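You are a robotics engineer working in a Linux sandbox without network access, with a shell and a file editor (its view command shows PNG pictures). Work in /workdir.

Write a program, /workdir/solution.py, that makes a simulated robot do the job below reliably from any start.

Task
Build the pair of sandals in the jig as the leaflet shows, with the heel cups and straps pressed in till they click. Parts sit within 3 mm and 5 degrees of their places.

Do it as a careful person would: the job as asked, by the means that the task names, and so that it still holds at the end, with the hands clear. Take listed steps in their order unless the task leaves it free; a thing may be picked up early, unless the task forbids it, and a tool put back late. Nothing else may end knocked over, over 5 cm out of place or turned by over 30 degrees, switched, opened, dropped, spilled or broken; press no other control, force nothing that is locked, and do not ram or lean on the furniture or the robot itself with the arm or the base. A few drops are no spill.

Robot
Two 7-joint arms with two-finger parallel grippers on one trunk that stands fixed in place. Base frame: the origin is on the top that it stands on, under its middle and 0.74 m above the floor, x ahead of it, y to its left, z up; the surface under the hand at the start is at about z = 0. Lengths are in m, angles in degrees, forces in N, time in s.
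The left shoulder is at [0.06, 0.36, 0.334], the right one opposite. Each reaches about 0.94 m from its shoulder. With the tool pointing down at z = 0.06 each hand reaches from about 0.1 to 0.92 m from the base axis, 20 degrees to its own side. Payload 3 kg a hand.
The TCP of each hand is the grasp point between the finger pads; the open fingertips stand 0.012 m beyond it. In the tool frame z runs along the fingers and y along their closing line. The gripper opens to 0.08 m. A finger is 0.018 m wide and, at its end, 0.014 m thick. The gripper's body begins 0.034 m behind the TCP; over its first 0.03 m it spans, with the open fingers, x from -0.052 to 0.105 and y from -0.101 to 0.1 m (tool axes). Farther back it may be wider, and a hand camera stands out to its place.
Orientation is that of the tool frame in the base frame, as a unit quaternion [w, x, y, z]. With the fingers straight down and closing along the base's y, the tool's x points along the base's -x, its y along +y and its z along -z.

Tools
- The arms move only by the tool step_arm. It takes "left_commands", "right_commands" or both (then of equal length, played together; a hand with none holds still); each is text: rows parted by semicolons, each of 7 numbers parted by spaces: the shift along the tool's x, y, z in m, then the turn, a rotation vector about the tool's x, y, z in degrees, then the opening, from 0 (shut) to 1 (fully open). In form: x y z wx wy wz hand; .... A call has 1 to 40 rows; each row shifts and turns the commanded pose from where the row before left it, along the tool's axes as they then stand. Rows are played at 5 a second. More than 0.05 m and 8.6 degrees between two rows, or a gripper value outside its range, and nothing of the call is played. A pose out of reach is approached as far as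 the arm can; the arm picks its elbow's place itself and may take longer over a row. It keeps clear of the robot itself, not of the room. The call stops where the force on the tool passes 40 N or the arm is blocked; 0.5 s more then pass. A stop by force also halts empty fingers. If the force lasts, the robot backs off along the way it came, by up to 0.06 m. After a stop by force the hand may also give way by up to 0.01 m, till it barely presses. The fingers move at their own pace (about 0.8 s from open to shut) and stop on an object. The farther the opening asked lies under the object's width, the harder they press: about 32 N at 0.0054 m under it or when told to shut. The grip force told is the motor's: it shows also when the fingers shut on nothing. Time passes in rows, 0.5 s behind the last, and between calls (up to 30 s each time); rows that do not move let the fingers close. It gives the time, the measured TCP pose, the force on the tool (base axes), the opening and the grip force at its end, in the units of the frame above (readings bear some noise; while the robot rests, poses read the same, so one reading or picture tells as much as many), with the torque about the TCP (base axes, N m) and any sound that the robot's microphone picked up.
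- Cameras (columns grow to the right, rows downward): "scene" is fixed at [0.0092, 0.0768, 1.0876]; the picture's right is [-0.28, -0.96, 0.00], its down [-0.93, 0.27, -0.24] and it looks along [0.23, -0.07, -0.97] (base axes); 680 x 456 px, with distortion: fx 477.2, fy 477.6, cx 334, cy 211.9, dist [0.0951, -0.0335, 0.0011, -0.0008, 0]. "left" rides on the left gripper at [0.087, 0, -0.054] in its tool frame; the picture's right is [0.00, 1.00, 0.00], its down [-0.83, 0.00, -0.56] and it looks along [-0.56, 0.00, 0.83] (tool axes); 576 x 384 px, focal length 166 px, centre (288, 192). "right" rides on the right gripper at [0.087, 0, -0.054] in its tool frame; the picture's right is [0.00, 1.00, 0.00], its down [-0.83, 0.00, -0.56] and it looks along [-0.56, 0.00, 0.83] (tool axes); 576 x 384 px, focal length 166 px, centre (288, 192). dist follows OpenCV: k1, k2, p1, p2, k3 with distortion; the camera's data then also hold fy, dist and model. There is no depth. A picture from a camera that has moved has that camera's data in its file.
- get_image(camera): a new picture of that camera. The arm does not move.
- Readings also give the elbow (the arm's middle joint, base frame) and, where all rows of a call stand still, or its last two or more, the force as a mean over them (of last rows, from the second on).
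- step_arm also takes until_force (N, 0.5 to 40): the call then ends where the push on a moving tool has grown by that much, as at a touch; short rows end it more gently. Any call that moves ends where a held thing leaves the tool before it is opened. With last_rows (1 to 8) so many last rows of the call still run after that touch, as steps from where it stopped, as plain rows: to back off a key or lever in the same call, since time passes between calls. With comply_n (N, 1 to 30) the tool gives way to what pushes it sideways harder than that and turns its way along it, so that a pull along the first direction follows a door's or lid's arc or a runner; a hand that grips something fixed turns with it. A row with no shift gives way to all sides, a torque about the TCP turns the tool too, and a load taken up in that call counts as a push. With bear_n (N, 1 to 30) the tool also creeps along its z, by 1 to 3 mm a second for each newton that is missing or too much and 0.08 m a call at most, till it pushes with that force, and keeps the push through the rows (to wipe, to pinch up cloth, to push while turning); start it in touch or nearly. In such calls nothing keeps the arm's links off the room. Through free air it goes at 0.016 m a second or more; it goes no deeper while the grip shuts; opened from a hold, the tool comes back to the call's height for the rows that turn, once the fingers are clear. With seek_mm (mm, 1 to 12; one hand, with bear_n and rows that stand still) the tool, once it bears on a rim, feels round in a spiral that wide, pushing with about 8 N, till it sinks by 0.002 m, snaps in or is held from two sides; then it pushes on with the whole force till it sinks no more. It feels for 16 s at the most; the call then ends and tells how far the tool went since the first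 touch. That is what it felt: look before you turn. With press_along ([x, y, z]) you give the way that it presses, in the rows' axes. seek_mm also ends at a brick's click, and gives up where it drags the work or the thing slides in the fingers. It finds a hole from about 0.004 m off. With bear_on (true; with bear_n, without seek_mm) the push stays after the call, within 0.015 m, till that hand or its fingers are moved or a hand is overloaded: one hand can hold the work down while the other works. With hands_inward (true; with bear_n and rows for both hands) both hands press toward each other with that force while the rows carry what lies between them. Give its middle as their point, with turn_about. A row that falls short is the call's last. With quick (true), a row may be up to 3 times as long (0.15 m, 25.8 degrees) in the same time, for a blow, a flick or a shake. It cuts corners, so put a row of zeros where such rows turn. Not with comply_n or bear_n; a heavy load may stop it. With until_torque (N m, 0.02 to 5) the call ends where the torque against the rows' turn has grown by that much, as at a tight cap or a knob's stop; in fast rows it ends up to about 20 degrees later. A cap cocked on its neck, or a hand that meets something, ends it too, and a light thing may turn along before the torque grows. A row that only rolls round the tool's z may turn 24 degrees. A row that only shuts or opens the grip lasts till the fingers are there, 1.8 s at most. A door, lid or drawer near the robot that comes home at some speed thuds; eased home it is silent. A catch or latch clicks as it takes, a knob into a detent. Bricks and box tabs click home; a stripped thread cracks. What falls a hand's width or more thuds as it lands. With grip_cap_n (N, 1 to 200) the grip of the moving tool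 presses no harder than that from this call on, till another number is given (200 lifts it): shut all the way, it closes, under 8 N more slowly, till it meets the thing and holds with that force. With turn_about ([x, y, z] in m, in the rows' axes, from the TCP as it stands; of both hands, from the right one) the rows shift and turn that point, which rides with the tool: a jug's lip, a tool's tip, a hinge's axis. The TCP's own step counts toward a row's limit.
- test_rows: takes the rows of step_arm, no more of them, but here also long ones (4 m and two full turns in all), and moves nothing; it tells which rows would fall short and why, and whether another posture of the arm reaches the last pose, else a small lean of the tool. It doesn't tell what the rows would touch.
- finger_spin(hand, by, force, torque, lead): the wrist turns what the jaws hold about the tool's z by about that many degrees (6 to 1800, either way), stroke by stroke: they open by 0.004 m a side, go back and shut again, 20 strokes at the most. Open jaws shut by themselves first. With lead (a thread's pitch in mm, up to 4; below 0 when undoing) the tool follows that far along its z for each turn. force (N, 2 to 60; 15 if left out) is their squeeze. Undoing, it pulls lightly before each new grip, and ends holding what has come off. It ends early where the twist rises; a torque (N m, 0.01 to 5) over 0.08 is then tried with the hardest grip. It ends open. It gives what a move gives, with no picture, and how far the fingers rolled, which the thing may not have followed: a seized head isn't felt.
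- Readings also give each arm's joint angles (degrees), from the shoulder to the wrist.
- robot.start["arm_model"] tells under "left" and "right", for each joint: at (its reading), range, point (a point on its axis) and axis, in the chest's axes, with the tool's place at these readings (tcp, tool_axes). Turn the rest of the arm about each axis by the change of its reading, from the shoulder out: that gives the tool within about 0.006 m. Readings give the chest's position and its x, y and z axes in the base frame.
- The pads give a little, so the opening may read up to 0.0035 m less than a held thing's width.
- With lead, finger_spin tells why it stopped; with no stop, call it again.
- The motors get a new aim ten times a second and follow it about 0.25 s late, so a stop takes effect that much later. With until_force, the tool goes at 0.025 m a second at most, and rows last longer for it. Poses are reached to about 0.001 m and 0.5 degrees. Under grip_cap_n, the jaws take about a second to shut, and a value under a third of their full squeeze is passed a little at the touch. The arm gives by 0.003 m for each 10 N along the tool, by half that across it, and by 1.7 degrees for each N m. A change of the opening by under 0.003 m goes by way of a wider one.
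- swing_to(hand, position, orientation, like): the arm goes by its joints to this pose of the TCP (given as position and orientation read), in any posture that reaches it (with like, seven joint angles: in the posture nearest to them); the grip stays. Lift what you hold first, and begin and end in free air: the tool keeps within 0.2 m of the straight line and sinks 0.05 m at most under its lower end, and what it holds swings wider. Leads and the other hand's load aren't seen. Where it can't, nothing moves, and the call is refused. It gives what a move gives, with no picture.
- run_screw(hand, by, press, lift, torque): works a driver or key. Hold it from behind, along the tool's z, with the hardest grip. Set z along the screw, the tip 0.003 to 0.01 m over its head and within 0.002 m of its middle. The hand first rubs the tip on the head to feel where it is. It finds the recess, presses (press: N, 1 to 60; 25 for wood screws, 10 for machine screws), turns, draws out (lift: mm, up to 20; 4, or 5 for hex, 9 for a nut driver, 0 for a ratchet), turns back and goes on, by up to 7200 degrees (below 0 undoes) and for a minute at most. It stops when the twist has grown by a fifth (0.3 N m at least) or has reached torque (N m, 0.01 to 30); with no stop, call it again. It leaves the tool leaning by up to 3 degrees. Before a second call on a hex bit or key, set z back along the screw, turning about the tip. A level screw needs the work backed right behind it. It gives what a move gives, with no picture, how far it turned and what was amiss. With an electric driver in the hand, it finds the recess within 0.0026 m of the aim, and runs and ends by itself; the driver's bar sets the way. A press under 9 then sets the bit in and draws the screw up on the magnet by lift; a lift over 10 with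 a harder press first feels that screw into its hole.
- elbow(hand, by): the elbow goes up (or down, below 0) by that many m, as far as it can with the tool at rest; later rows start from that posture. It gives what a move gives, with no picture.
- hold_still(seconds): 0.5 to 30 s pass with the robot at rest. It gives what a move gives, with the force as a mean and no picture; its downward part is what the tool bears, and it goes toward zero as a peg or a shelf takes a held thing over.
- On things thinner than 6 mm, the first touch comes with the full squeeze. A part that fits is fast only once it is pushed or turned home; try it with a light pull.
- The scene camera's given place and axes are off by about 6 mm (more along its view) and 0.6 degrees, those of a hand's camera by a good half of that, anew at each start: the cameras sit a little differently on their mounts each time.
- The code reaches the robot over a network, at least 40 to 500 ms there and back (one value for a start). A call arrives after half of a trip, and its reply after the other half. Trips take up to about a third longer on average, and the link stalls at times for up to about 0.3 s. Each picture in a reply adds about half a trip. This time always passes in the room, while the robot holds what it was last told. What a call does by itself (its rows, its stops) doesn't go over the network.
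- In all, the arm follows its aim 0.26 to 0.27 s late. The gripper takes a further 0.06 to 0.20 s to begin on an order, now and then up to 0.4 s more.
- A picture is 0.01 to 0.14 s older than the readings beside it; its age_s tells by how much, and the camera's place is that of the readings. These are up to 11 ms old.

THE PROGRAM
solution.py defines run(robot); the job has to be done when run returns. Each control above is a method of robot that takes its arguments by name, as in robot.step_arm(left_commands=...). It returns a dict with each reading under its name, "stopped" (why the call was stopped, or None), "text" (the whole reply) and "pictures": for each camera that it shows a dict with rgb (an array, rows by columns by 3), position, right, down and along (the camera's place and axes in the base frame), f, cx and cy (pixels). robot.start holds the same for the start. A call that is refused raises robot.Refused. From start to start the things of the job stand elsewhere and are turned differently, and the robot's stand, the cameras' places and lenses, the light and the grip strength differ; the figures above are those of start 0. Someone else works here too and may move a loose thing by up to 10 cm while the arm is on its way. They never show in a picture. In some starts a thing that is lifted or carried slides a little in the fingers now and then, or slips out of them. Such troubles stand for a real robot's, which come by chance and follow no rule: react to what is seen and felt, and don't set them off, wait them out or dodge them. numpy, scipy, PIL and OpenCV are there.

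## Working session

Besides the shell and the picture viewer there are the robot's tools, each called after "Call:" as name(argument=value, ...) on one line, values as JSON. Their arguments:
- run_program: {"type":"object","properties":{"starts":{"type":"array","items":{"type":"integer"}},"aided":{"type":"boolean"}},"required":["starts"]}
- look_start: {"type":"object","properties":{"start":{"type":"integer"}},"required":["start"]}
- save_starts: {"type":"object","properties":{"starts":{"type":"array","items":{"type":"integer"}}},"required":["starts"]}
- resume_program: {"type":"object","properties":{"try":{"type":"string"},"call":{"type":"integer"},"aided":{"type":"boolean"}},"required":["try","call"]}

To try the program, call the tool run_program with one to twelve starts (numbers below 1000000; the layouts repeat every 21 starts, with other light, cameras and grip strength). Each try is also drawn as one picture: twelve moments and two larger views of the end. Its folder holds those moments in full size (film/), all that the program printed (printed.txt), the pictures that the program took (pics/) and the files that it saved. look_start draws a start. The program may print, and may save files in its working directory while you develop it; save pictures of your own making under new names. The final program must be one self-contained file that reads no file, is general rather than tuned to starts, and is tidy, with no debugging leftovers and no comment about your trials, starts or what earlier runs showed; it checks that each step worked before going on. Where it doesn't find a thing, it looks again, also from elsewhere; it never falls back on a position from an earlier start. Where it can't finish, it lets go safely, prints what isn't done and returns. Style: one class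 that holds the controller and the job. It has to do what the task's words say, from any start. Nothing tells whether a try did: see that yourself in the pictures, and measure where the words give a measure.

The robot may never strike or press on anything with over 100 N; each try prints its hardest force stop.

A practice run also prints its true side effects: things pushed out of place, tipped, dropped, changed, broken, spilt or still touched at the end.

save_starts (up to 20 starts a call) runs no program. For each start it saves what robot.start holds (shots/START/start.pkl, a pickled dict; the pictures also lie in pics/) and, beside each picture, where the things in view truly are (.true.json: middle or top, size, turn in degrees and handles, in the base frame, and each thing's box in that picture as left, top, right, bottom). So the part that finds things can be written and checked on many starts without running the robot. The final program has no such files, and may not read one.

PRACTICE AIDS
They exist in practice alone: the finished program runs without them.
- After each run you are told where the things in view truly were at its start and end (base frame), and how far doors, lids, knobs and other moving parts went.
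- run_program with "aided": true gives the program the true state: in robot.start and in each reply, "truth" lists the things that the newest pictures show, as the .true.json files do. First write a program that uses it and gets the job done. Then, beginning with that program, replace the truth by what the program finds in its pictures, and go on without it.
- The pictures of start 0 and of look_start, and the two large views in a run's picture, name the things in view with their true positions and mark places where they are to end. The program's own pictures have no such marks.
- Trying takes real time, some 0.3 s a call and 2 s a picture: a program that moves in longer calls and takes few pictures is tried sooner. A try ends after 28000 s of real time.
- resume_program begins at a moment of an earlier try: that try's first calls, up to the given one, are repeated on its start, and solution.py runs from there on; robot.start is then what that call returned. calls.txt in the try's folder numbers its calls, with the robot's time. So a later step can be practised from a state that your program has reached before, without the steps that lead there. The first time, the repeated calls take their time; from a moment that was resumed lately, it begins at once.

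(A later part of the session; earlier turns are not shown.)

```bash
cd /workdir; cat src/10_things.py
```

```text
# ---------------------------------------------------------------- the kit (x to the toes, z up; left sandal)

MM = .001
OUTLINE = MM * np.array([
    (-92.8, -4.8), (-92, -8.5), (-90.5, -13.5), (-87.9, -19.2), (-85.6, -22), (-79.7, -25.9), (-74.7, -27.6),
    (-65.8, -28.1), (-51.8, -27.7), (-44.8, -26.3), (-36.8, -24.1), (-29.8, -22.8), (-15.8, -21), (-8.7, -20.8),
    (-2.6, -22.1), (4.4, -25), (13.4, -29.3), (25.3, -36.4), (29.2, -38.1), (35.1, -39.2), (48.2, -39.7),
    (56.2, -39), (61.2, -37.4), (71.1, -33.1), (77, -29.7), (83.2, -25.7), (88.2, -20.8), (90.3, -17.9),
    (92.5, -13), (92.6, 6), (92.1, 8), (89.7, 12.1), (83.3, 18.5), (75.3, 24.2), (64.4, 30.9), (56.3, 34.9),
    (50.3, 36.7), (42.3, 38.4), (31.3, 39.3), (24.2, 38.4), (14.2, 36.2), (5.2, 33.6), (-1.8, 31), (-10.8, 28.8),
    (-21.8, 27.7), (-30.8, 27.1), (-52.7, 28), (-66.8, 27.6), (-73.8, 26.7), (-79.8, 24.4), (-85.5, 20.8),
    (-88.2, 17.1), (-90.6, 12), (-92.5, 5)])
PEG_HOLES = MM * np.array([(-84.1, -.7, 3.05), (-53.6, -21.2, 3.05), (-53.6, 19.8, 3.05), (11, 29.2, 3.25),
                           (11, -21.8, 3.25), (51.7, 29.4, 3.25), (51.7, -32.7, 3.25)])
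CUSHION_HOLE = MM * np.array([-63, -.7, 14])
PEG = .0183
SOLES = {'outsole': .006, 'midsole': .009, 'footbed': .005}
PEGGED = ('heel cup', 'instep strap', 'toe strap')
STEPS = (*SOLES, 'cushion', *PEGGED)
SEATS = {'outsole': ('jig', 0, .0527, .021), 'midsole': ('outsole', 0, 0, .006), 'footbed': ('midsole', 0, 0, .009),
         'cushion': ('footbed', -.063, -.0007, 0), 'heel cup': ('footbed', -.06605, -.0007, .005),
         'instep strap': ('footbed', .011, .0037, .005), 'toe strap': ('footbed', .0517, -.00165, .005)}
TINTS = {'jig': (.4, .4, .4), 'outsole': (-.4, -.4, -.4), 'midsole': (0, .3, .8), 'footbed': (1, .2, -1.1),
         'cushion': (.5, .5, -1), 'heel cup': (.75, -2.4, 1.05), 'instep strap': (1, -.8, -.2),
         'toe strap': (-1, .2, .8)}    # the colour weights that fall across each thing's outline


def both_sides(boxes):
    boxes = np.array(boxes, float)
    return np.concatenate([boxes, np.sort(boxes * [1, -1, 1], 1)])


# The bench in the jig's frame, whose origin lies on the table: the table, the board, the jig's plate, then on
# both sides a rack, the soles' two rails and a cushion's stand. Beyond it lies what the arms keep out of.
BENCH = np.concatenate([
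    [((-2, -2, -1), (2, 2, 0)), ((-.155, -.43, -.01), (.155, .43, .009)), ((-.12, -.105, 0), (.12, .105, .021))],
    both_sides([((-.151, .19, 0), (-.074, .42, .029)), ((-.018, .148, 0), (-.01, .408, .017)),
                ((.09, .148, 0), (.098, .408, .017)), ((-.123, .147, 0), (-.107, .163, .017))])])
BEYOND = [((.36, -2, -1), (2, 2, 2)), ((-2, -2, -1), (2, -.63, 2)), ((-2, .585, -1), (2, 2, .05)),
          ((-2, .76, -1), (2, 2, .3))]
PINS = both_sides([((x - .003, .0497 + y, .02), (x + .003, .0557 + y, .05)) for x, y in MM * np.array(
    [(85.3, -27.8), (85.3, 21.7), (30.5, -41.6), (30.5, 42.9), (-89, -23.1), (-89, 22.4)])])
BENCH_BALLS = np.vstack([[(*pin.mean(0)[:2], z, .003) for pin in PINS for z in (.03, .039, .047)]]
                        + [[(*p, 0) for p in box_edges(*box, .03) if p[2] > .02] for box in BENCH[2:]
                           if box[1, 2] > .02])


def room_distance(points):
    """How far points (jig frame) are from the bench, the leaning leaflet and the room around them."""
    x, y, z = np.moveaxis(points, -1, 0)
    leaflet = np.maximum(np.maximum(.94 * (.168 + .36 * z - x), z - .27), np.abs(y) - .38)
    nearest = np.minimum(box_distance(points, BEYOND), np.minimum(leaflet, z - .029))
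    low = z < .07
    nearest[low] = np.minimum(box_distance(points[low], np.concatenate([BENCH, BEYOND])), leaflet[low])
    return nearest


def ring(x, y, radius, z, corners=12):
    angles = np.linspace(0, 2 * np.pi, corners, endpoint=False)
    return np.c_[x + radius * np.cos(angles), y + radius * np.sin(angles), np.full(corners, z)]


def solid_edges(sections):
    """The edges of a solid swept through cross-sections, as rows of start, end and the two faces' normals."""
    after = np.roll(sections, -1, 1)
    sides = unit(np.cross(after[:-1] + after[1:] - sections[:-1] - sections[1:],
                          sections[1:] + after[1:] - sections[:-1] - after[:-1]))
    sides *= np.sign(((sections[:-1] - sections[:-1].mean(1, keepdims=True)) * sides).sum((1, 2)))[:, None, None]
    caps = [np.broadcast_to(unit((sections[i] - sections[j]).mean(0)), (1,) + sections.shape[1:])
            for i, j in ((0, 1), (-1, -2))]
    faces = np.concatenate([caps[0], sides, caps[1]])
    return np.concatenate([np.stack([sections[:-1], sections[1:], sides, np.roll(sides, 1, 1)], 2),
                           np.stack([sections, after, faces[:-1], faces[1:]], 2)]).reshape(-1, 4, 3)


def line_edges(loop, hollow=False):
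    """The edges of a loop on a top face; they show from every side above it."""
    after = np.roll(loop, -1, 0)
    outward = unit(np.cross(after - loop, (0, 0, 1)))
    outward *= np.sign(((loop - loop.mean(0)) * outward).sum()) * (-1 if hollow else 1)
    return np.stack([loop, after, outward * .01 + (0, 0, 1), outward * .01 - (0, 0, 1)], 1)


def along(edges, spacing):
    """Evenly spaced points on edges, and the edge that each lies on."""
    counts = np.maximum(1, np.round(norm(edges[:, 1] - edges[:, 0], axis=1) / spacing)).astype(int)
    index = np.repeat(np.arange(len(edges)), counts)
    share = np.concatenate([(np.arange(count) + .5) / count for count in counts])[:, None]
    return edges[index, 0] * (1 - share) + edges[index, 1] * share, index


def thinned(points, spacing):
    """The points that are left where none may be nearer to another than this."""
    tree, keep = cKDTree(points), np.ones(len(points), bool)
    for i, point in enumerate(points):
        if keep[i]:
            keep[tree.query_ball_point(point, spacing)] = False
            keep[i] = True
    return points[keep]


def make_model(kind, edges, skin=(), solids=(), pegs=(), spacing=.0015):
    """A thing's shape: sampled edges to fit to pictures, and points on its skin to keep the hands off."""
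    posts = [np.array([ring(x, y, .0023, 0), ring(x, y, .0023, .003 - PEG), ring(x, y, .001, -PEG)]) for x, y in pegs]
    every = np.concatenate([edges] + [solid_edges(post) for post in posts])
    points, index = along(every, spacing)
    body = np.vstack([points[index < len(edges)], np.reshape(skin, (-1, 3))])
    tips = np.reshape([(x, y, -PEG) for x, y in pegs], (-1, 3))
    fine = np.vstack([tips, body, points[index >= len(edges)]])
    return SimpleNamespace(
        kind=kind, points=points, tangents=unit(every[index, 1] - every[index, 0]), faces=every[index, 2:],
        on_peg=index >= len(edges), solids=list(solids), posts=posts, tips=tips, tint=np.array(TINTS[kind]),
        body=thinned(body, .006), cloud=thinned(fine, .005 if pegs else .009), fine=thinned(fine, .0015),
        middle=(body.min(0) + body.max(0)) / 2)


def swept_model(kind, solids, pegs):
    skin = [along(np.stack([solid, np.roll(solid, -1, 1)], 2).reshape(-1, 2, 3), .002)[0] for solid in solids]
    return make_model(kind, np.concatenate([solid_edges(solid) for solid in solids]), np.vstack(skin), solids, pegs)


def grasps_round(model, middle, closing, depths, cost, reach=.04):
    """Grasps that close along an axis on a point, coming from all round that axis."""
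    first = unit(np.cross(closing, (1, 0, 0) if abs(closing[0]) < .9 else (0, 1, 0)))
    angles = np.radians(np.arange(0, 360, 15))[:, None]
    ways = first * np.cos(angles) + np.cross(closing, first) * np.sin(angles)
    for depth in depths:
        for tool in frames(middle - ways * (.002 + depth), closing, ways):
            yield from grasps_at(model, tool, cost + 1500 * depth, reach)


def grasps_at(model, tool, cost, reach=.04):
    """The grasp at a tool pose, centred on what lies between the pads, with the camera to either side."""
    local = apply(inv(tool), model.fine)
    held = local[(np.abs(local - (0, 0, .002)) < (.009, reach, .01)).all(1), 1]
    if len(held) < 6 or np.ptp(held) > max(.0085, 4 * reach - .04):
        return
    width, centre = np.ptp(held), (held.max() + held.min()) / 2
    opening, local = min(width + .014, WIDEST - .001), local - (0, centre, 0)
    passing = np.concatenate([local[::2] + (0, 0, back) for back in (0, .012, .03)])
    if hand_distance(local, width).min() > -.0008 and hand_distance(passing, opening).min() > .0025:
        for flip in (0, 180):
            yield tool @ shift(y=centre) @ turn('z', flip), width, opening, cost + 4000 * width * (width < .01)


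def with_grasps(model, *sets):
    tools, widths, openings, costs = map(np.array, zip(*(grasp for grasps in sets for grasp in grasps)))
    model.grasps = SimpleNamespace(tools=tools, widths=widths, openings=openings, costs=costs)
    return model


def strap_model(kind, span, height):
    """An arched band on two flanged feet, each with a peg."""
    angles = np.linspace(0, np.pi, 400)
    arch = np.c_[0 * angles, span * np.sign(np.cos(angles)) * np.abs(np.cos(angles)) ** .77,
                 .0023 + (height - .0023) * np.abs(np.sin(angles)) ** .77]
    length = np.r_[0, np.cumsum(norm(np.diff(arch, axis=0), axis=1))]
    arch = np.stack([np.interp(np.linspace(0, length[-1], 25), length, axis) for axis in arch.T], 1)
    outward = unit(np.cross(np.gradient(arch, axis=0), (1, 0, 0)))
    corners = ((1, 1), (-1, 1), (-1, -1), (1, -1))
    band = np.stack([arch + (.01 * a, 0, 0) + outward * .0015 * b for a, b in corners], 1)
    feet = [np.array([[(.0097 * a, y + .004 * b, z) for a, b in corners] for z in (0, .0023)]) for y in (span, -span)]
    model = swept_model(kind, [band] + feet, [(0, span), (0, -span)])
    model.top = arch[12] + (0, 0, .0015)
    across = [grasps_round(model, arch[i], np.array([1.0, 0, 0]), (0, .004), 2.5 * abs(i - 12))
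              for i in range(3, 22, 3)]
    pinches = [grasps_round(model, arch[i], outward[i], (.003, .006), 0, .009)
               for i in (3, 4, 6, 10, 12, 14, 18, 20, 21)]
    return with_grasps(model, *across, *pinches, grasps_at(model, shift(z=.0165) @ DOWN, 25))


def cup_model():
    """A wall bent to a U, highest at the back, on three pegs."""
    angles = np.radians(np.arange(0, 91, 15))
    half = np.r_[np.c_[2 - 20.15 * np.cos(angles), 20.45 * np.sin(angles), 0 * angles],
                 [(x, 20.5, 0) for x in (5.5, 9, 12.4, 15.9, 19.3)]]
    line = MM * np.r_[half[:0:-1] * (1, -1, 1), half]
    heights = MM * np.array([32.1, 31.4, 30.5, 29.7, 28.9, 26.4, 23.9, 22.6, 21.6, 19.1, 15.5, 11.9])
    rise = np.r_[heights[:0:-1], heights][:, None] * (0, 0, 1)
    outward = unit(np.cross((0, 0, 1), np.gradient(line, axis=0)))
    wall = np.stack([line + outward * .00215 * a + rise * b for a, b in ((1, 0), (1, 1), (-1, 1), (-1, 0))], 1)
    model = swept_model('heel cup', [wall], [(-.018, 0), (.0124, .0205), (.0124, -.0205)])
    model.top = np.array([-.013, 0, .0321])
    across = [grasps_round(model, MM * np.array(point), np.array([0, 1.0, 0]), (0, .004), 0)
              for point in ((4, 0, 14), (7, 0, 10))]
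    pinches = [grasps_round(model, line[i] + rise[i] - (0, 0, .009), outward[i], (0, .003), 10, .009)
               for i in (4, 7, 9, 11, 13, 15, 18)]
    edgeways = [grasps_round(model, line[i] + rise[i] / 2, np.array([0, 0, 1.0]), (0,), 60) for i in (6, 8, 14, 16)]
    return with_grasps(model, *across, *pinches, *edgeways)


def sole_model(kind, side):
    """A flat sole with its holes, gripped across the waist."""
    mirror, thickness = (1, SIDE[side], 1), SOLES[kind]
    bottom = np.c_[OUTLINE, np.zeros(len(OUTLINE))] * mirror
    top = bottom + (0, 0, thickness)
    holes = np.r_[PEG_HOLES, [CUSHION_HOLE] * (kind == 'footbed') or np.zeros((0, 3))] * mirror
    rim = line_edges(top) if kind == 'footbed' else solid_edges(np.array([bottom, top]))[len(top):]
    edges = np.concatenate([rim] + [line_edges(ring(*hole, thickness, 14 if hole[2] < .01 else 36), True)
                                    for hole in holes])
    skin = [bottom] + [top * (1, share, 1) for share in (-.6, -.2, .2, .6)]
    model = make_model(kind, edges, np.vstack(skin), spacing=.002)
    model.outline, model.top = top, np.array([0, 0, thickness])
    return with_grasps(model, *(
        grasps_at(model, shift(-.018, .003 * SIDE[side], .012 + tips) @ turn('z', 5.5 * SIDE[side]) @ DOWN, cost)
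        for tips, cost in ((-.0015, 0), (.002, 40))))


def cushion_model():
    top = ring(0, 0, .013, .008, 36)
    model = make_model('cushion', solid_edges(np.array([top * (1, 1, 0), top]))[36:], top * (.4, .4, 1))
    model.outline, model.top = top, np.array([0, 0, .008])
    return with_grasps(model, *(grasps_at(model, shift(z=.0145) @ turn('z', yaw) @ DOWN, 0)
                                for yaw in range(0, 180, 20)))


def jig_model():
    """The jig's dark plate with its two light footprints."""
    prints = [np.c_[(OUTLINE + (0, .0527)) * (1, side), np.full(len(OUTLINE), .021)] for side in (1, -1)]
    plate = np.array([(.1192 * a, .1042 * b, .021) for a, b in ((1, 1), (-1, 1), (-1, -1), (1, -1))])
    model = make_model('jig', np.concatenate([line_edges(loop) for loop in prints] + [line_edges(plate, True)]),
                       spacing=.004)
    model.prints, model.outline = prints, plate
    return model


def make_models():
    """The model of each thing, under its kind and the sandal's side."""
    shared = [cushion_model(), cup_model(), strap_model('instep strap', .0255, .0397),
              strap_model('toe strap', .0311, .0266)]
    models = {(model.kind, side): model for model in shared for side in HANDS}
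    return models | {(kind, side): sole_model(kind, side) for kind in SOLES for side in HANDS}
```

```bash
cd /workdir; cat src/20_vision.py src/30_motion.py
```

```text
# ---------------------------------------------------------------- pictures

def make_view(picture, blockers=(), hand=None):
    """A picture with its camera's pose as given, and the boxes (pose, corners) that may hide things in it."""
    given = frames(np.array(picture['position']), np.array(picture['down']), np.array(picture['along']))
    given[:3, :3] = Rotation.from_matrix(given[:3, :3]).as_matrix()
    return SimpleNamespace(
        rgb=cv2.GaussianBlur(picture['rgb'].astype(np.float32), (0, 0), .5), given=given, pose=given, hand=hand,
        focal=picture['f'], centre=np.array([picture['cx'], picture['cy']]) - .5, blockers=list(blockers),
        bend=np.array(picture.get('dist', (0, 0)))[:2], size=np.array(picture['rgb'].shape[1::-1]), masks={})


def in_camera(view, points):
    return (points - view.pose[:3, 3]) @ view.pose[:3, :3]


def project(view, points):
    local = in_camera(view, points)
    flat = local[..., :2] / np.maximum(local[..., 2:], 1e-3)
    if view.bend.any():
        square = np.minimum((flat ** 2).sum(-1, keepdims=True), 1)
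        flat = flat * (1 + view.bend[0] * square + view.bend[1] * square ** 2)
    return view.centre + view.focal * flat


def hidden(view, points, margin=2):
    """Which points lie outside the picture or behind something known."""
    pixels = project(view, points)
    unseen = ((pixels < margin) | (pixels > view.size - 1 - margin)).any(-1)
    for pose, boxes in view.blockers:
        back = inv(pose)
        eye = apply(back, view.pose[None, :3, 3])[0]
        slow = np.float32(1 / (apply(back, points) - eye + 1e-9))[..., None, :]
        low, high = np.float32(boxes[:, 0] - eye) * slow, np.float32(boxes[:, 1] - eye) * slow
        enter, leave = np.minimum(low, high).max(-1), np.maximum(low, high).min(-1)
        unseen |= ((enter < leave) & (enter < 1) & (enter > 0)).any(-1)
    return unseen


class SandalMaker:
    """The controller of the two arms and their cameras, and the job."""

    def __init__(self, robot):
        self.robot = robot
        self.state = dict(robot.start)
        self.rng = np.random.default_rng(1)
        self.models = make_models()
        self.aim = {hand: self.tool(hand) for hand in HANDS}
        self.opening = {hand: WIDEST for hand in HANDS}
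        self.mount = {hand: np.eye(4) for hand in HANDS}     # how each camera really sits on its hand
        self.held = {hand: None for hand in HANDS}
        self.refused = {hand: np.full((1, 7), np.inf) for hand in HANDS}
        self.jig = None
        self.parts = []
        self.heard = ''

    # ------------------------------------------------------------ readings

    def tool(self, hand):
        w, x, y, z = self.state[hand + '_orientation']
        pose = shift(*self.state[hand + '_position'])
        pose[:3, :3] = Rotation.from_quat([x, y, z, w]).as_matrix()
        return pose

    def joints(self, hand):
        return np.array(self.state[hand + '_joint angles'], float)

    def width(self, hand):
        return self.state[hand + '_grip_width']

    def take(self, reply):
        """Notes a reply's readings and sounds; what a hand holds moves with it. Returns why it was stopped."""
        self.state.update(reply)
        self.heard += ' %s' % reply.get('heard', '')
        for hand, part in self.held.items():
            if part:
                part.pose = self.tool(hand) @ part.in_hand
        return reply['stopped']

    # ------------------------------------------------------------ clearances

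    def room_gap(self, points):
        return room_distance(apply(inv(self.jig), points))

    def load(self, hand):
        """Points on what the hand holds, in the tool's frame."""
        part = self.held[hand]
        return apply(part.in_hand, part.model.cloud) if part else np.zeros((0, 3))

    def robot_balls(self, hand, alone):
        other = [] if alone else [np.c_[forward(OTHER[hand], self.joints(OTHER[hand]))[1], RADII]]
        return np.vstack([FEET, MAST] + other)

    def hand_gap(self, hand, tools, opening, skip=None, load=None, alone=False):
        """The hand's and its load's least distance from everything but its own arm, at each tool pose."""
        tools = np.reshape(tools, (-1, 4, 4))
        opening = np.broadcast_to(opening, len(tools))
        points = apply(tools, hand_points(opening))
        gaps = self.room_gap(points).min(1)
        clouds = [apply(self.jig, BENCH_BALLS[:, :3])] + [
            apply(part.pose, part.model.cloud) for part in self.parts
            if part is not skip and part is not self.held[hand]]
        if not alone:
            clouds.append(apply(self.tool(OTHER[hand]), hand_points(self.width(OTHER[hand]))))
        small = np.vstack(clouds)
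        small = np.c_[small, np.r_[BENCH_BALLS[:, 3], np.zeros(len(small) - len(BENCH_BALLS))]]
        large = self.robot_balls(hand, alone)
        balls = np.vstack([small, large])
        for chunk in np.array_split(np.flatnonzero(gaps > -.002), len(tools) // 40 + 1):
            if len(chunk):
                span = points[chunk].reshape(-1, 3)
                near = balls[box_distance(balls[:, :3], [(span.min(0), span.max(0))]) - balls[:, 3] < .05]
                apart = hand_distance(apply(inv(tools[chunk]), near[:, :3]), opening[chunk]) - near[:, 3]
                gaps[chunk] = np.minimum(gaps[chunk], apart.min(1, initial=1))
        if load is not None and len(load):
            carried = apply(tools, load)
            apart = cKDTree(small[:, :3]).query(carried, distance_upper_bound=.04)[0] - .003
            gaps = np.minimum(gaps, np.minimum(apart, self.room_gap(carried)).min(1))
            gaps = np.minimum(gaps, ball_gaps(carried[:, ::4], np.zeros(len(load[::4])), large[:, :3], large[:, 3]))
        return gaps

    def arm_gap(self, hand, joints, alone=False):
        """The links' least distance from the robot itself and from the room, in each posture."""
        tools, middles = forward(hand, joints)
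        large = self.robot_balls(hand, alone)
        free, outer, inner = LINK_OF >= 2, LINK_OF >= 4, LINK_OF <= 1
        gaps = [ball_gaps(middles[:, free], RADII[free], large[:, :3], large[:, 3]),
                ball_gaps(middles[:, outer], RADII[outer], middles[:, inner], RADII[inner]),
                (box_distance(apply(inv(tools), middles[:, LINK_OF <= 3]), PALM) - RADII[LINK_OF <= 3]).min(1),
                (np.minimum(self.room_gap(middles[:, free]), middles[:, free, 2] - .055) - RADII[free]).min(1)]
        if not alone:
            local = apply(inv(self.tool(OTHER[hand])), middles[:, free])
            gaps.append((hand_distance(local, self.width(OTHER[hand])) - RADII[free]).min(1))
        return np.min(gaps, 0)

    def clearance(self, hand, joints):
        return np.minimum(self.arm_gap(hand, joints),
                          self.hand_gap(hand, forward(hand, joints)[0], self.width(hand), load=self.load(hand)))

    def postures(self, hand, tools, start=None, alone=False):
        """The best posture for each tool pose, and its cost (infinite where there is none)."""
        tools = np.reshape(tools, (-1, 4, 4))
        start = self.joints(hand) if start is None else start
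        index, joints = inverse(hand, tools)
        best, costs = np.zeros((len(tools), 7)), np.full(len(tools), np.inf)
        if len(index):
            apart = self.arm_gap(hand, joints, alone)
            spare = np.minimum(joints - LIMITS[:, 0], LIMITS[:, 1] - joints)
            cost = (.25 * np.abs(joints - start).max(1) + np.abs(joints - READY) @ [.06, .06, .12, 0, .12, .04, .03]
                    + 2000 * np.maximum(.03 - apart, 0) + np.maximum(10 - spare, 0).sum(1) * 2
                    + .5 * np.maximum(np.abs(joints[:, 4]) - 90, 0))
            cost[(apart < .006) | (np.abs(joints[:, None] - self.refused[hand]).max(2).min(1) < 8)] = np.inf
            order = np.argsort(-cost)
            best[index[order]], costs[index[order]] = joints[order], cost[order]
        return best, costs

    def nearby(self, hand, tool, joints, alone=False):
        """The clear posture for a tool pose that lies next to a given posture, or None."""
        _, found = inverse(hand, tool, joints[6] + np.arange(-30, 30.1, 1.5))
        found = found[np.abs(found - joints).max(1) < 45]
        if not len(found):
            return None
        apart = self.arm_gap(hand, found, alone)
        cost = norm(found - joints, axis=1) + 2000 * np.maximum(.012 - apart, 0)
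        return found[cost.argmin()] if apart[cost.argmin()] > .003 else None

    # ------------------------------------------------------------ motion

    def swing(self, hand, tool, like=None):
        """One move by the joints, which ends more exactly than rows do."""
        x, y, z, w = Rotation.from_matrix(tool[:3, :3]).as_quat().tolist()
        like = self.joints(hand) if like is None else like
        try:
            reply = self.robot.swing_to(hand=hand, position=tool[:3, 3].tolist(), orientation=[w, x, y, z],
                                        like=like.tolist())
        except self.robot.Refused:
            return False
        stopped = self.take(reply)
        self.aim[hand] = self.tool(hand) if stopped else tool
        self.check_hold(hand)
        if stopped or gap(self.tool(hand), tool)[0] > .006:
            raise RuntimeError('the %s arm did not get where it was sent (%s)' % (hand, stopped))
        return True

    def route(self, hand, goal):
        """Postures that lead clear of everything to a goal: straight, over the top, or by two growing trees."""
        start = self.joints(hand)
        ends = np.array([start, goal])
        allowed = np.minimum(self.clearance(hand, ends) - .002, .015)

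        def free(a, b):
            way = np.linspace(a, b, int(np.abs(b - a).max() / 2.5) + 2)
            need = np.minimum(allowed + .0004 * np.maximum(np.abs(way[:, None] - ends).max(2) - 8, 0), .015).min(1)
            return (self.clearance(hand, way) >= need).all()

        def shortened(path):
            while len(path) > 1:
                step = next(i for i in range(len(path) - 1, 0, -1) if i == 1 or free(path[0], path[i]))
                path = path[step:]
                yield path[0]

        if free(start, goal):
            return [goal]
        trees = [[[start]], [[goal]]]
        raised = [self.nearby(hand, shift(z=rise) @ forward(hand, end)[0], end) for rise in (.05, .1) for end in ends]
        for attempt in range(260):
            near, far = trees[attempt % 2], trees[1 - attempt % 2]
            if attempt < len(raised) and raised[attempt] is not None:
                wish = raised[attempt]
            else:
                between = start + (goal - start) * self.rng.uniform(-.1, 1.1)
                wish = between + (READY - between) * self.rng.uniform(0, .8) + self.rng.normal(0, 8 + attempt / 8, 7)
            path = min(near, key=lambda branch: norm(branch[-1] - wish))
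            step = np.clip(wish, *LIMITS.T) - path[-1]
            new = path[-1] + step * min(1, (50 if attempt % 4 < 2 else 20) / np.abs(step).max(initial=1))
            if free(path[-1], new):
                near.append(path + [new])
                other = min(far, key=lambda branch: norm(branch[-1] - new))
                if free(new, other[-1]):
                    whole = path + [new] + other[::-1]
                    return list(shortened(whole[::-1] if attempt % 2 else whole))
        return None

    def travel(self, hand, goal):
        """Takes the arm to a posture."""
        for _ in range(3):
            if np.abs(goal - self.joints(hand)).max() < .3:
                return
            path = self.route(hand, goal)
            if path is None:
                break
            for a, b in zip([self.joints(hand)] + path, path):
                way = np.linspace(a, b, int((np.abs(b - a) / [75, 60, 75, 60, 90, 90, 130]).max()) + 2)[1:]
                if not all(self.swing(hand, forward(hand, joints)[0], joints) for joints in way):
                    break
            else:
                return
        self.refused[hand] = np.vstack([self.refused[hand], goal])
        raise RuntimeError('the %s arm found no way to its goal' % hand)

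    def rows(self, hand, steps, **options):
        """Plays steps (tool frame) with the fingers as they were last told. Returns why it was stopped."""
        text = ';'.join(' '.join('%.5f' % value for value in (*step[:3], *np.degrees(step[3:]),
                                                              self.opening[hand] / WIDEST)) for step in steps)
        return self.take(self.robot.step_arm(**{hand + '_commands': text}, **options))

    def glide(self, hand, tool, pace=.02, **options):
        """A straight move, at so many metres a row. Returns why it was stopped."""
        start = self.aim[hand]
        whole, (length, angle) = vector_of(inv(start) @ tool), gap(start, tool)
        count = min(40, math.ceil(max(length / pace, angle / 6, 1)))
        way = [start @ nudge(whole * i / count) for i in range(count + 1)]
        stopped = self.rows(hand, [vector_of(inv(a) @ b) for a, b in zip(way, way[1:])], **options)
        self.aim[hand] = tool
        if stopped:
            gone = vector_of(inv(start) @ self.tool(hand))[:3] @ whole[:3] / max(length ** 2, 1e-9)
            self.aim[hand] = start @ nudge(whole * np.clip(gone, -1, 1))
        self.check_hold(hand)
        return stopped

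    def set_fingers(self, hand, opening):
        """Opens the fingers so wide, or shuts them at 0. Returns how wide they then are."""
        self.opening[hand] = min(opening, WIDEST)
        if abs(self.width(hand) - opening) > .001 or not opening:
            self.rows(hand, [np.zeros(6)])
        return self.width(hand)

    def check_hold(self, hand):
        part = self.held[hand]
        if part and self.width(hand) < max(.4 * part.width, part.width - .008):
            self.held[hand], part.known = None, False
            raise RuntimeError('the %s slipped out of the %s hand' % (part.model.kind, hand))

    def park(self, hand):
        """Takes an arm out of the other's way."""
        rests = READY + np.array([(out, lean, 0, bend, 0, 0, 0) for out in (-15, 0, 12)
                                  for lean, bend in ((0, 0), (-15, -5))])
        rest = rests[np.argmax(np.minimum(self.clearance(hand, rests), .04))]
        if np.abs(rest - self.joints(hand)).max() > 10:
            self.travel(hand, rest)

    # ------------------------------------------------------------ looking

    def blockers(self):
        """The hands, the bench and the arms' feet as boxes that hide what is behind them."""
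        grow = np.array([[-1], [1]])
        feet = both_sides([((-.09, .29, 0), (.125, .43, .3))])
        bench = [] if self.jig is None else [(self.jig, np.concatenate([BENCH[1:] - grow * .0015, PINS]))]
        return bench + [(np.eye(4), feet)] + [
            (self.tool(hand), np.delete(hand_boxes(self.width(hand)), (2, 3), 0) + grow * .0007) for hand in HANDS]

    def picture(self, camera):
        view = make_view(self.robot.get_image(camera=camera)['pictures'][camera], self.blockers(), camera)
        view.pose = view.given @ self.mount.get(camera, np.eye(4))
        return view

    def look(self, hand, points, distance, others=(), steepest=90, flattest=35):
        """Takes a hand's camera to a clear view of some points, unlike the other views, and takes a picture."""
        target = points.mean(0)
        count = 700
        around, up = self.rng.uniform(0, 2 * np.pi, count), np.radians(self.rng.uniform(flattest, steepest, count))
        toward = -np.c_[np.cos(around) * np.cos(up), np.sin(around) * np.cos(up), np.sin(up)]
        ranges = distance * self.rng.uniform(.9, 1.35, count)
        down = unit(np.cross(toward, self.rng.normal(size=(count, 3))))
        tools = frames(target - toward * ranges[:, None], down, toward) @ turn('x', -12) @ inv(LENS)
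        costs = 80 * ranges / distance
        for view in others:
            apart = np.degrees(np.arccos(np.clip(toward @ unit(target - view.pose[:3, 3]), -1, 1)))
            costs += 2.5 * np.maximum(55 - apart, 0)
        keep = np.flatnonzero(self.hand_gap(hand, tools, self.width(hand), load=self.load(hand)) > .022)
        keep = keep[np.argsort(costs[keep])[:260]]
        joints, posture_costs = self.postures(hand, tools[keep])
        costs = costs[keep] + posture_costs
        best = np.argsort(costs)[:40]
        still = [blocker for blocker in self.blockers() if gap(blocker[0], self.tool(hand))[0] > 0]
        for i in best:
            trial = SimpleNamespace(pose=tools[keep[i]] @ LENS, focal=166, centre=np.array([288, 192]),
                                    size=np.array([576, 330]), bend=np.zeros(2), blockers=still)
            costs[i] += 200 * hidden(trial, points).mean()
        for i in best[np.argsort(costs[best])[:3]]:
            if np.isfinite(costs[i]) and self.route(hand, joints[i]) is not None:
                self.travel(hand, joints[i])
                return self.picture(hand)
        return None
```

```bash
cd /workdir; cat dev/c1.py dev/guard.py dev/mock.py dev/layouts.py; cat dev/shapefit.py
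```

```text
import pickle
def run(robot):
    j = SandalMaker(robot); n = [0]
    raw = robot.get_image
    for h in HANDS: j.glide(h, shift(-.06, 0, .06) @ j.aim[h], .04)
    th = robot.start['truth']
    J = [np.array(t['centre']) - [.045, .1803 * (1 if 'left' in t['name'] else -1), 0] for t in th if 'midsole' in t['name']][0]
    j.jig = shift(J[0], J[1], 0)
    todo = [t for t in th if 'cup' in t['name'] or 'strap' in t['name']]
    for t in todo:
        j.parts.append(SimpleNamespace(pose=shift(*t['centre'][:2], .018), model=j.models['instep strap', 'left']))
    def save(v, name):
        if v is None: print('no view', name); return []
        with open(name + '.pkl', 'wb') as f: pickle.dump({'view': {k: (np.round(x).astype(np.uint8) if k == 'rgb' else x) for k, x in vars(v).items()}, 'truth': th, 'jig': j.jig, 'tools': {h: j.tool(h) for h in HANDS}}, f)
        return [v]
    for h in HANDS: j.park(h)
    for h in HANDS:
        vs = []
        for k in range(5):
            vs += save(j.look(h, apply(j.jig, np.array([(x, y, .022) for x in (-.09, 0, .09) for y in (-.06, .06)])), .19, vs[-3:], flattest=45), 'cal_%s%d' % (h, k))
        for k, (x, y) in enumerate([(-.17, .12), (-.15, .42), (.03, .45)]):
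            save(j.look(h, apply(j.jig, np.array([(x, y * SIDE[h], .05)])), .24, flattest=65), 'far_%s%d' % (h, k))
        for i, t in enumerate(todo):
            if (t['centre'][1] > 0) == (h == 'left'):
                vs = []
                for k in range(2):
                    try: vs += save(j.look(h, np.array(t['centre']) + .015 * np.r_[np.eye(3), -np.eye(3)[:2]], .135, vs, flattest=40), 'near%d_%d' % (i, k))
                    except RuntimeError as e: print(e)
        j.park(h)


import os as _os, sys as _sys, threading as _th, time as _time, signal as _sig
_inner = run
def run(robot):
    def ring(*a): raise SystemError('WATCHDOG')
    def bark(): print('WATCHDOG hard', flush=True); _os._exit(3)
    try: _sig.signal(_sig.SIGALRM, ring); _sig.alarm(LIMIT_S)
    except ValueError as e: print('no alarm', e)
    t = _th.Timer(LIMIT_S + 40, bark); t.daemon = True; t.start(); t0 = _time.time()
    try: _inner(robot)
    finally: t.cancel(); print('real %.0f s, cpu %.0f s' % (_time.time() - t0, _time.process_time()))
# kinematic stand-in for offline checks of the planning code
import pickle
class Mock:
    class Refused(Exception): pass
    def __init__(s, start):
        s.start=pickle.load(open('shots/%d/start.pkl'%start,'rb')); s.st={k:v for k,v in s.start.items() if k!='pictures'}; s.t=0; s.n=0
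        import layouts; s.start['truth']=layouts.things(start)[1]
    def put(s,h,T,q):
        x,y,z,w=Rotation.from_matrix(T[:3,:3]).as_quat(); s.st[h+'_position']=T[:3,3].tolist(); s.st[h+'_orientation']=[w,x,y,z]; s.st[h+'_joint angles']=list(q); s.st['stopped']=None; s.n+=1
        return dict(s.st)
    def swing_to(s,hand,position,orientation,like):
        T=shift(*position); w,x,y,z=orientation; T[:3,:3]=Rotation.from_quat([x,y,z,w]).as_matrix()
        s.t+=.9+np.abs(np.array(like)-s.st[hand+'_joint angles']).max()/40
        return s.put(hand,T,s.near(hand,T,np.array(like)))
    def near(s,h,T,q):
        _,J=inverse(h,T,q[6]+np.arange(-30,30.1,.5))
        return J[norm(J-q,axis=1).argmin()] if len(J) else q
    def step_arm(s,**k):
        h='left' if 'left_commands' in k else 'right'; T=shift(*s.st[h+'_position']); w,x,y,z=s.st[h+'_orientation']; T[:3,:3]=Rotation.from_quat([x,y,z,w]).as_matrix(); q=np.array(s.st[h+'_joint angles'])
        for r in k[h+'_commands'].split(';'):
            v=np.array(r.split(),float); T=T@nudge(np.r_[v[:3],np.radians(v[3:6])]); q=s.near(h,T,q); s.t+=.2; s.st[h+'_grip_width']=v[6]*.08
        s.t+=.7; return s.put(h,T,q)
    def get_image(s,camera):
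        T=forward(camera,s.st[camera+'_joint angles'])[0]@LENS; s.t+=3
        return {'pictures':{camera:dict(rgb=np.zeros((384,576,3),np.uint8),position=T[:3,3],right=T[:3,0],down=T[:3,1],along=T[:3,2],f=166,cx=288,cy=192)}}
import json,glob,numpy as np
def things(s):
    th={}
    for f in sorted(glob.glob('shots/%d/pics/*.true.json'%s)):
        for t in json.load(open(f))['things']: th[(t['name'],tuple(t['centre']))]=t
    th=list(th.values())
    for t in th:
        if t['name'] in('sandal jig','sandal board'): return np.array(t['centre'])*[1,1,0],th
    for t in th:
        if t['name']=='left sandal midsole': return (np.array(t['centre'])-[.045,.18,0])*[1,1,0],th
        if t['name']=='right sandal midsole': return (np.array(t['centre'])-[.045,-.18,0])*[1,1,0],th
if __name__=='__main__':
  for s in range(20):
    J,th=things(s)
    print(s,J[:2],[(t['name'][-9:],*(np.array(t['centre'])-J).round(2).tolist()[:2],int(t['yaw'])) for t in th if not any(k in t['name'] for k in('sole','bed','heel','strap','jig','board'))])
    print('    ',' | '.join('%s %.3f %.3f z%.3f y%d t%d'%(t['name'].replace('heel ','')[:3],*t['centre'],t['yaw'],t['tilt']) for t in th if 'cup' in t['name'] or 'strap' in t['name']))
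import sys,glob,numpy as np,cv2
sys.path.insert(0,'dev'); sys.path.insert(0,'src')
exec(open('src/00_head.py').read())
from geo import load
from crop import crop
cal=np.load('dev/cal1r.npy')
def edges(sec, counts=None):
    # sec: n,m,3
    n,m,_=sec.shape
    nxt=np.roll(sec,-1,1)
    fn=np.cross(nxt[:-1]+nxt[1:]-sec[:-1]-sec[1:], sec[1:]+nxt[1:]-sec[:-1]-nxt[:-1]); 
    mid=(sec[:-1].mean(1)+sec[1:].mean(1))/2
    fc=(nxt[:-1]+nxt[1:]+sec[:-1]+sec[1:])/4
    fn*=np.sign(((fc-mid[:,None])*fn).sum(-1))[...,None]/norm(fn,axis=-1,keepdims=True)
    caps=[]
    for i,j in((0,1),(-1,-2)):
        c=np.cross(sec[i,1]-sec[i,0],sec[i,2]-sec[i,1]); c*=np.sign(c@(sec[i].mean(0)-sec[j].mean(0)))/norm(c); caps.append(np.tile(c,(1,m,1)))
    ext=np.concatenate([caps[0],fn,caps[1]])
    A=np.vstack([sec[:-1].reshape(-1,3),sec.reshape(-1,3)]); B=np.vstack([sec[1:].reshape(-1,3),nxt.reshape(-1,3)])
    N1=np.vstack([fn.reshape(-1,3),ext[:-1].reshape(-1,3)]); N2=np.vstack([np.roll(fn,1,1).reshape(-1,3),ext[1:].reshape(-1,3)])
    return A,B,N1,N2
def peg(x,y,L,r,tip,rt):
    a=np.arange(12)*np.pi/6
    return np.array([np.c_[x+q*np.cos(a),y+q*np.sin(a),np.full(12,z)] for z,q in((0,r),(tip-L,r),(-L,rt))])
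def strap(p):
    t=np.linspace(0,np.pi,400)
    c=np.c_[p['a']*np.sign(np.cos(t))*np.abs(np.cos(t))**(2/p['n']),p['b']*np.abs(np.sin(t))**(2/p['n2'])]
    s=np.r_[0,np.cumsum(norm(np.diff(c,axis=0),axis=1))]
    q=np.linspace(0,s[-1],25); c=np.c_[np.interp(q,s,c[:,0]),np.interp(q,s,c[:,1])]; c[:,1]+=p['fh']
    d=np.gradient(c,axis=0); d[0]=0,1; d[-1]=0,-1; d/=norm(d,axis=1,keepdims=True); nn=np.c_[d[:,1],-d[:,0]]
    band=np.stack([np.c_[np.full(25,sx*p['w']/2),c+sn*nn*p['th']/2] for sx,sn in((1,1),(-1,1),(-1,-1),(1,-1))],1)
    fl=[np.array([[(sx*p['fw']/2,s_*p['fy']+sy*p['fl']/2,z) for sx,sy in((1,1),(-1,1),(-1,-1),(1,-1))] for z in(0,p['fh'])]) for s_ in(1,-1)]
    return [band]+fl,[peg(0,s_*p['py'],p['L'],p['r'],p['tip'],p['rt']) for s_ in(1,-1)]
def cup(p):
    ang=np.radians([0,15,30,45,60,75,90])
    k=np.array([0,3,6])
    c=np.c_[p['cx']-p['ax']*np.cos(ang),p['ay']*np.sin(ang)]
    xs=np.linspace(p['cx'],p['end'],6)[1:]
    c=np.vstack([c,np.c_[xs,np.interp(xs,[p['cx'],p['end']],[p['ay'],p['ye']])]])
    h=np.interp(np.arange(12),[0,2,4,6,7,8,9,10,11],[p['h%d'%i] for i in range(9)])
    c=np.vstack([c[:0:-1]*[1,-1],c]); h=np.r_[h[:0:-1],h]
    d=np.gradient(c,axis=0); d/=norm(d,axis=1,keepdims=True); nn=np.c_[-d[:,1],d[:,0]]
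    wall=np.stack([np.c_[c+sn*nn*p['th']/2,h*top] for sn,top in((1,0),(1,1),(-1,1),(-1,0))],1)
    return [wall],[peg(x,y,p['L'],p['r'],p['tip'],p['rt']) for x,y in((p['pb'],0),(p['pf'],p['py']),(p['pf'],-p['py']))]
def samples(model,counts=None):
    body,pegs=model
    E=[edges(s*1e-3) for s in body+pegs]
    lab=np.concatenate([[i>=len(body)]*len(e[0]) for i,e in enumerate(E)])
    A,B,N1,N2=[np.vstack([e[i] for e in E]) for i in range(4)]
    if counts is None: counts=np.maximum(1,np.round(norm(B-A,axis=1)/.0012)).astype(int)
    k=np.repeat(np.arange(len(A)),counts); f=np.concatenate([(np.arange(c)+.5)/c for c in counts])
    return A[k]+(B-A)[k]*f[:,None],(B-A)[k],N1[k],N2[k],lab[k],counts
def render(cam,T,model,S=4):
    m=np.zeros((384*S,576*S),np.uint8)
    for s in model[0]+model[1]:
        uv=(cam.proj(apply(T,s*1e-3))+.5)*S-.5
        for i in range(len(s)-1):
            cv2.fillConvexPoly(m,cv2.convexHull(np.round(uv[i:i+2].reshape(-1,2)*16).astype(np.int32)),1,shift=4)
    return m
def contour(cam,T,model,sm):
    P,t,N1,N2,lab,_=sm
    W=apply(T,P); v=W-cam.p; R=T[:3,:3]
    k=np.flatnonzero(((N1@R.T)*v).sum(1)*((N2@R.T)*v).sum(1)<0)
    uv=cam.proj(W[k]); d=cam.proj(W[k]+t[k]@R.T*1e-3)-uv; d/=norm(d,axis=1,keepdims=True); n=np.c_[d[:,1],-d[:,0]]
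    o=cam.proj(W[k]+(N1+N2)[k]@R.T*1e-4)-uv; n*=np.sign((n*o).sum(1))[:,None]
    m=render(cam,T,model); ok=np.ones(len(k),bool)
    for r in(.6,1.5,2.5):
        q=np.clip(np.round((uv+r*n+.5)*4-.5).astype(int),0,[576*4-1,384*4-1]); ok&=m[q[:,1],q[:,0]]==0
    return k[ok],uv[ok],n[ok]
def search(img,uv,n,lab,R,feat):
    s=np.arange(-R-1,R+1.01,.25); q=uv[:,None]+s[None,:,None]*n[:,None]
    pr=cv2.remap(img,q[...,0].astype(np.float32),q[...,1].astype(np.float32),cv2.INTER_CUBIC)
    g=pr[:,4:]-pr[:,:-4]; s=s[2:-2]
    mag=np.where(lab[:,None],np.maximum(g.sum(-1),0)*.5, np.maximum(-(g@feat),0))
    if R<=2: mag=np.where(lab[:,None],mag,np.sqrt(mag*norm(g,axis=-1)))
    if R<=1.5: mag=norm(g,axis=-1)
    i=np.clip((mag*np.exp(-.5*(s/R)**2)).argmax(1),1,len(s)-2); r=np.arange(len(uv))
    for _ in range(3): i=np.clip(i+np.argmax(np.stack([mag[r,i-1],mag[r,i],mag[r,i+1]]),0)-1,1,len(s)-2)
    a,b,c=mag[r,i-1],mag[r,i],mag[r,i+1]
    off=s[i]+.25*np.clip(.5*(a-c)/np.minimum(a-2*b+c,-1e-6),-1,1)
    return off,np.clip(b/8,0,1)
def fit(files,T,fn,p,free,feat,name,P0):
    cams=[load(f,cal) for f in files]; imgs=[cv2.GaussianBlur(c.rgb.astype(np.float32),(0,0),.5) for c in cams]
    for it,R in enumerate([6]*4+[4]*4+[3]*6+[2]*6+[1.5]*6):
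        model=fn(p); sm=samples(model); keys=free if it>=5 else []
        D=[]
        for key in keys:
            q=dict(p); q[key]+=.01; D.append((samples(fn(q),sm[5])[0]-sm[0])/.01)
        Js,rs,ws=[],[],[]
        for c,img in zip(cams,imgs):
            k,uv,n=contour(c,T,model,sm); off,w=search(img,uv,n,sm[4][k],R,feat)
            cols=[((c.proj(apply(T@nudge(np.eye(6)[j]*1e-6),sm[0][k]))-uv)*n).sum(1)*1e3*(1 if j<3 else 20) for j in range(6)]
            cols+=[((c.proj(apply(T,sm[0][k]+d[k]*1e-3))-uv)*n).sum(1)*1e3 for d in D]
            Js.append(np.array(cols).T); rs.append(off); ws.append(w)
        J=np.vstack(Js); r=np.concatenate(rs); w0=np.concatenate(ws); x=np.zeros(J.shape[1])
        for _ in range(4):
            w=w0/(1+((r-J@x)/(R*.2))**2); x=np.linalg.solve(J.T@(J*w[:,None])+np.eye(len(x))*2,J.T@(w*r))
        T=T@nudge(x[:6]*[1e-3,1e-3,1e-3,.02,.02,.02])
        for key,v in zip(keys,x[6:]): p[key]+=v
    print(name,'med res',np.median(np.abs(r)).round(3),{k:round(float(v),2) for k,v in p.items()}); print(T.round(4))
    ims=[]
    for f,c in zip(files,cams):
        k,uv,n=contour(c,T,model,sm); S=6; u0=np.round(c.proj(np.array(P0))).astype(int)-60; u0=np.clip(u0,0,[576-120,384-120])
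        im=cv2.resize((255*(c.rgb[u0[1]:u0[1]+120,u0[0]:u0[0]+120,::-1]/255.)**.6).astype(np.uint8),None,fx=4,fy=4,interpolation=cv2.INTER_CUBIC)
        for q in (uv-u0+.5)*4-.5: cv2.circle(im,tuple(np.round(q*16).astype(int)),10,(0,255,0),-1,cv2.LINE_AA,4)
        ims.append(im)
    while len(ims)%3: ims.append(ims[0]*0)
    cv2.imwrite('v/%s.png'%name,np.vstack([np.hstack(ims[i:i+3]) for i in range(0,len(ims),3)]))
    return T,p
if __name__=='__main__':
    import pickle
    F=lambda n:sorted(glob.glob('runs/006_start1/%s*.pkl'%n))
    for t in pickle.load(open(F('ins')[0],'rb'))['truth'] or []: 
        if 'strap' in t['name']: print(t)
    pg=dict(L=18,r=2.6,tip=4,rt=1.2)
    out={}
    c=load(F('ins')[0],cal)
    best=None
    out['toe']=fit(F('toe'),shift(.191,-.347,.0175)@turn('z',175),strap,dict(a=31,b=23.5,n=2.8,n2=2.8,fh=3,w=18,th=3.5,fw=20,fy=31,fl=8,py=31,**pg),'a b n n2 fh w th fw fl py L r'.split(),np.array([-1,.2,.8]),'toe',(.191,-.347,.025))
    out['cup']=fit(F('cup'),shift(.209,-.477,.0175)@turn('z',-113),cup,dict(cx=2,ax=20,ay=20.5,ye=20.5,end=20,th=4,pb=-18,pf=12.5,py=20.5,**{'h%d'%i:h for i,h in enumerate([32,31,29,26,24,22,20,17,12])},**pg),'ax ay ye end th pf py L r h0 h1 h2 h3 h4 h5 h6 h7 h8'.split(),np.array([.5,-1.6,.7])*1.5,'cup',(.209,-.477,.025))
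    T=shift(.181,-.099-.011,.009); T[:3,:3]=np.array([[0,0,1],[1,0,0],[0,1,0]]).T
    out['ins']=fit(F('ins'),T,strap,dict(a=25.5,b=38,n=2.7,n2=2.5,fh=2,w=20,th=3,fw=20,fy=25.5,fl=9,py=25.5,**pg),'a b n n2 fh w th fw fl py L r rt tip'.split(),np.array([1,-.8,-.2]),'ins',(.181,-.099,.01))
    pickle.dump(out,open('dev/shapes.pkl','wb'))
```

```bash
cd /workdir; (cat src/*.py dev/c1.py; echo "LIMIT_S = 600"; cat dev/guard.py) > solution.py; python3 -c "import solution"
```

```text
(no output)
```

Call:
run_program(starts=[6,19,9], aided=true)

```text
start 6: the program ran to its end; ended at 120 s after 64 calls; force stops 0; side effects: none; picture: runs/013_start6/film.png
truly, at the start (base frame, m): left sandal outsole middle [0.412, 0.365, 0.02], turned 0.0 degrees; left sandal midsole middle [0.412, 0.17, 0.022], turned 0.0 degrees; left sandal footbed middle [0.412, 0.268, 0.02], turned 0.0 degrees; heel cushion middle [0.252, 0.145, 0.021], turned -90.0 degrees; right sandal outsole middle [0.412, -0.385, 0.02], turned 0.0 degrees; right sandal midsole middle [0.412, -0.19, 0.022], turned 0.0 degrees; right sandal footbed middle [0.412, -0.288, 0.02], turned 0.0 degrees; heel cushion middle [0.252, -0.165, 0.021], turned -90.0 degrees; heel cup middle [0.186, 0.309, 0.025], turned -50.0 degrees; instep strap middle [0.202, 0.019, 0.03], turned 178.0 degrees; toe strap middle [0.185, 0.146, 0.024], turned -131.0 degrees; heel cup middle [0.182, -0.176, 0.025], turned -149.0 degrees; instep strap middle [0.325, -0.489, 0.01], turned 105.0 degrees; sandal leaflet middle [0.637, -0.01, 0.133], turned -90.0 degrees; sandal jig middle [0.367, -0.01, 0.03], turned -90.0 degrees; sandal board middle [0.367, -0.01, 0.015], turned -90.0 degrees
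truly, at the end (base frame, m): left sandal outsole middle [0.412, 0.365, 0.02], turned 0.0 degrees; left sandal midsole middle [0.412, 0.17, 0.022], turned 0.0 degrees; left sandal footbed middle [0.412, 0.268, 0.02], turned 0.0 degrees; heel cushion middle [0.252, 0.145, 0.021], turned -90.0 degrees; right sandal outsole middle [0.412, -0.385, 0.02], turned 0.0 degrees; right sandal midsole middle [0.412, -0.19, 0.022], turned 0.0 degrees; right sandal footbed middle [0.412, -0.288, 0.02], turned 0.0 degrees; heel cushion middle [0.252, -0.165, 0.021], turned -90.0 degrees; heel cup middle [0.186, 0.309, 0.025], turned -50.0 degrees; instep strap middle [0.202, 0.019, 0.03], turned 178.0 degrees; toe strap middle [0.185, 0.146, 0.024], turned -131.0 degrees; heel cup middle [0.182, -0.176, 0.025], turned -149.0 degrees; instep strap middle [0.325, -0.489, 0.01], turned 105.0 degrees; white sock tub middle [0.267, 0.683, 0.023], turned -90.0 degrees
real 99 s, cpu 25 s

start 19: the program ran to its end; ended at 135 s after 74 calls; force stops 0; side effects: none; picture: runs/013_start19/film.png
truly, at the start (base frame, m): left sandal outsole middle [0.362, 0.365, 0.02], turned 0.0 degrees; left sandal midsole middle [0.362, 0.17, 0.022], turned 0.0 degrees; left sandal footbed middle [0.362, 0.268, 0.02], turned 0.0 degrees; heel cushion middle [0.202, 0.145, 0.021], turned -90.0 degrees; right sandal outsole middle [0.362, -0.386, 0.02], turned 0.0 degrees; right sandal midsole middle [0.362, -0.191, 0.022], turned 0.0 degrees; right sandal footbed middle [0.362, -0.288, 0.02], turned 0.0 degrees; heel cushion middle [0.202, -0.165, 0.021], turned -90.0 degrees; heel cup middle [0.201, 0.22, 0.036], turned 0.0 degrees; instep strap middle [0.153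, 0.122, 0.015], turned 38.0 degrees; toe strap middle [0.121, 0.228, 0.01], turned 150.0 degrees; heel cup middle [0.222, -0.464, 0.025], turned 90.0 degrees; instep strap middle [0.121, -0.116, 0.01], turned 99.0 degrees; toe strap middle [0.11, -0.196, 0.023], turned -112.0 degrees; sandal leaflet middle [0.586, -0.149, 0.133], turned -90.0 degrees; sandal jig middle [0.317, -0.01, 0.03], turned -90.0 degrees
truly, at the end (base frame, m): left sandal outsole middle [0.362, 0.365, 0.02], turned 0.0 degrees; left sandal midsole middle [0.362, 0.17, 0.022], turned 0.0 degrees; left sandal footbed middle [0.362, 0.268, 0.02], turned 0.0 degrees; heel cushion middle [0.202, 0.145, 0.021], turned -90.0 degrees; right sandal outsole middle [0.362, -0.386, 0.02], turned 0.0 degrees; right sandal midsole middle [0.362, -0.191, 0.022], turned 0.0 degrees; right sandal footbed middle [0.362, -0.288, 0.02], turned 0.0 degrees; heel cushion middle [0.202, -0.165, 0.021], turned -90.0 degrees; heel cup middle [0.201, 0.22, 0.036], turned 0.0 degrees; instep strap middle [0.153, 0.122, 0.015], turned 38.0 degrees; toe strap middle [0.121, 0.228, 0.01], turned 150.0 degrees; heel cup middle [0.222, -0.464, 0.025], turned 90.0 degrees; instep strap middle [0.121, -0.116, 0.01], turned 99.0 degrees; toe strap middle [0.11, -0.196, 0.023], turned -112.0 degrees; sandal leaflet middle [0.586, -0.149, 0.133], turned -90.0 degrees; white sock tub middle [0.217, 0.682, 0.023], turned -90.0 degrees
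real 114 s, cpu 30 s

start 9: the program ran to its end; ended at 175 s after 86 calls; force stops 0; side effects: none; picture: runs/013_start9/film.png
truly, at the start (base frame, m): left sandal outsole middle [0.412, 0.315, 0.02], turned 0.0 degrees; left sandal midsole middle [0.412, 0.12, 0.022], turned 0.0 degrees; left sandal footbed middle [0.412, 0.218, 0.02], turned 0.0 degrees; heel cushion middle [0.252, 0.095, 0.021], turned -90.0 degrees; right sandal outsole middle [0.412, -0.436, 0.02], turned 0.0 degrees; right sandal midsole middle [0.412, -0.241, 0.022], turned 0.0 degrees; right sandal footbed middle [0.412, -0.338, 0.02], turned 0.0 degrees; heel cushion middle [0.252, -0.215, 0.021], turned -90.0 degrees; heel cup middle [0.153, 0.001, 0.02], turned 78.0 degrees; instep strap middle [0.17, 0.272, 0.01], turned -101.0 degrees; toe strap middle [0.229, 0.397, 0.011], turned 76.0 degrees; heel cup middle [0.173, -0.043, 0.025], turned 146.0 degrees; instep strap middle [0.169, -0.172, 0.01], turned -86.0 degrees; toe strap middle [0.285, -0.478, 0.029], turned -180.0 degrees; sandal leaflet middle [0.644, -0.036, 0.133], turned -91.0 degrees; sandal jig middle [0.367, -0.06, 0.03], turned -90.0 degrees
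truly, at the end (base frame, m): left sandal outsole middle [0.412, 0.315, 0.02], turned 0.0 degrees; left sandal midsole middle [0.412, 0.12, 0.022], turned 0.0 degrees; left sandal footbed middle [0.412, 0.218, 0.02], turned 0.0 degrees; heel cushion middle [0.252, 0.095, 0.021], turned -90.0 degrees; right sandal outsole middle [0.413, -0.433, 0.02], turned 2.0 degrees; right sandal midsole middle [0.412, -0.241, 0.022], turned 0.0 degrees; right sandal footbed middle [0.412, -0.338, 0.02], turned 0.0 degrees; heel cushion middle [0.252, -0.215, 0.021], turned -90.0 degrees; heel cup middle [0.153, 0.001, 0.02], turned 78.0 degrees; instep strap middle [0.17, 0.272, 0.01], turned -101.0 degrees; toe strap middle [0.229, 0.397, 0.011], turned 76.0 degrees; heel cup middle [0.173, -0.043, 0.025], turned 146.0 degrees; instep strap middle [0.169, -0.172, 0.01], turned -86.0 degrees; toe strap middle [0.285, -0.478, 0.029], turned -180.0 degrees; white sock tub middle [0.267, 0.632, 0.023], turned -90.0 degrees
real 132 s, cpu 36 s
```

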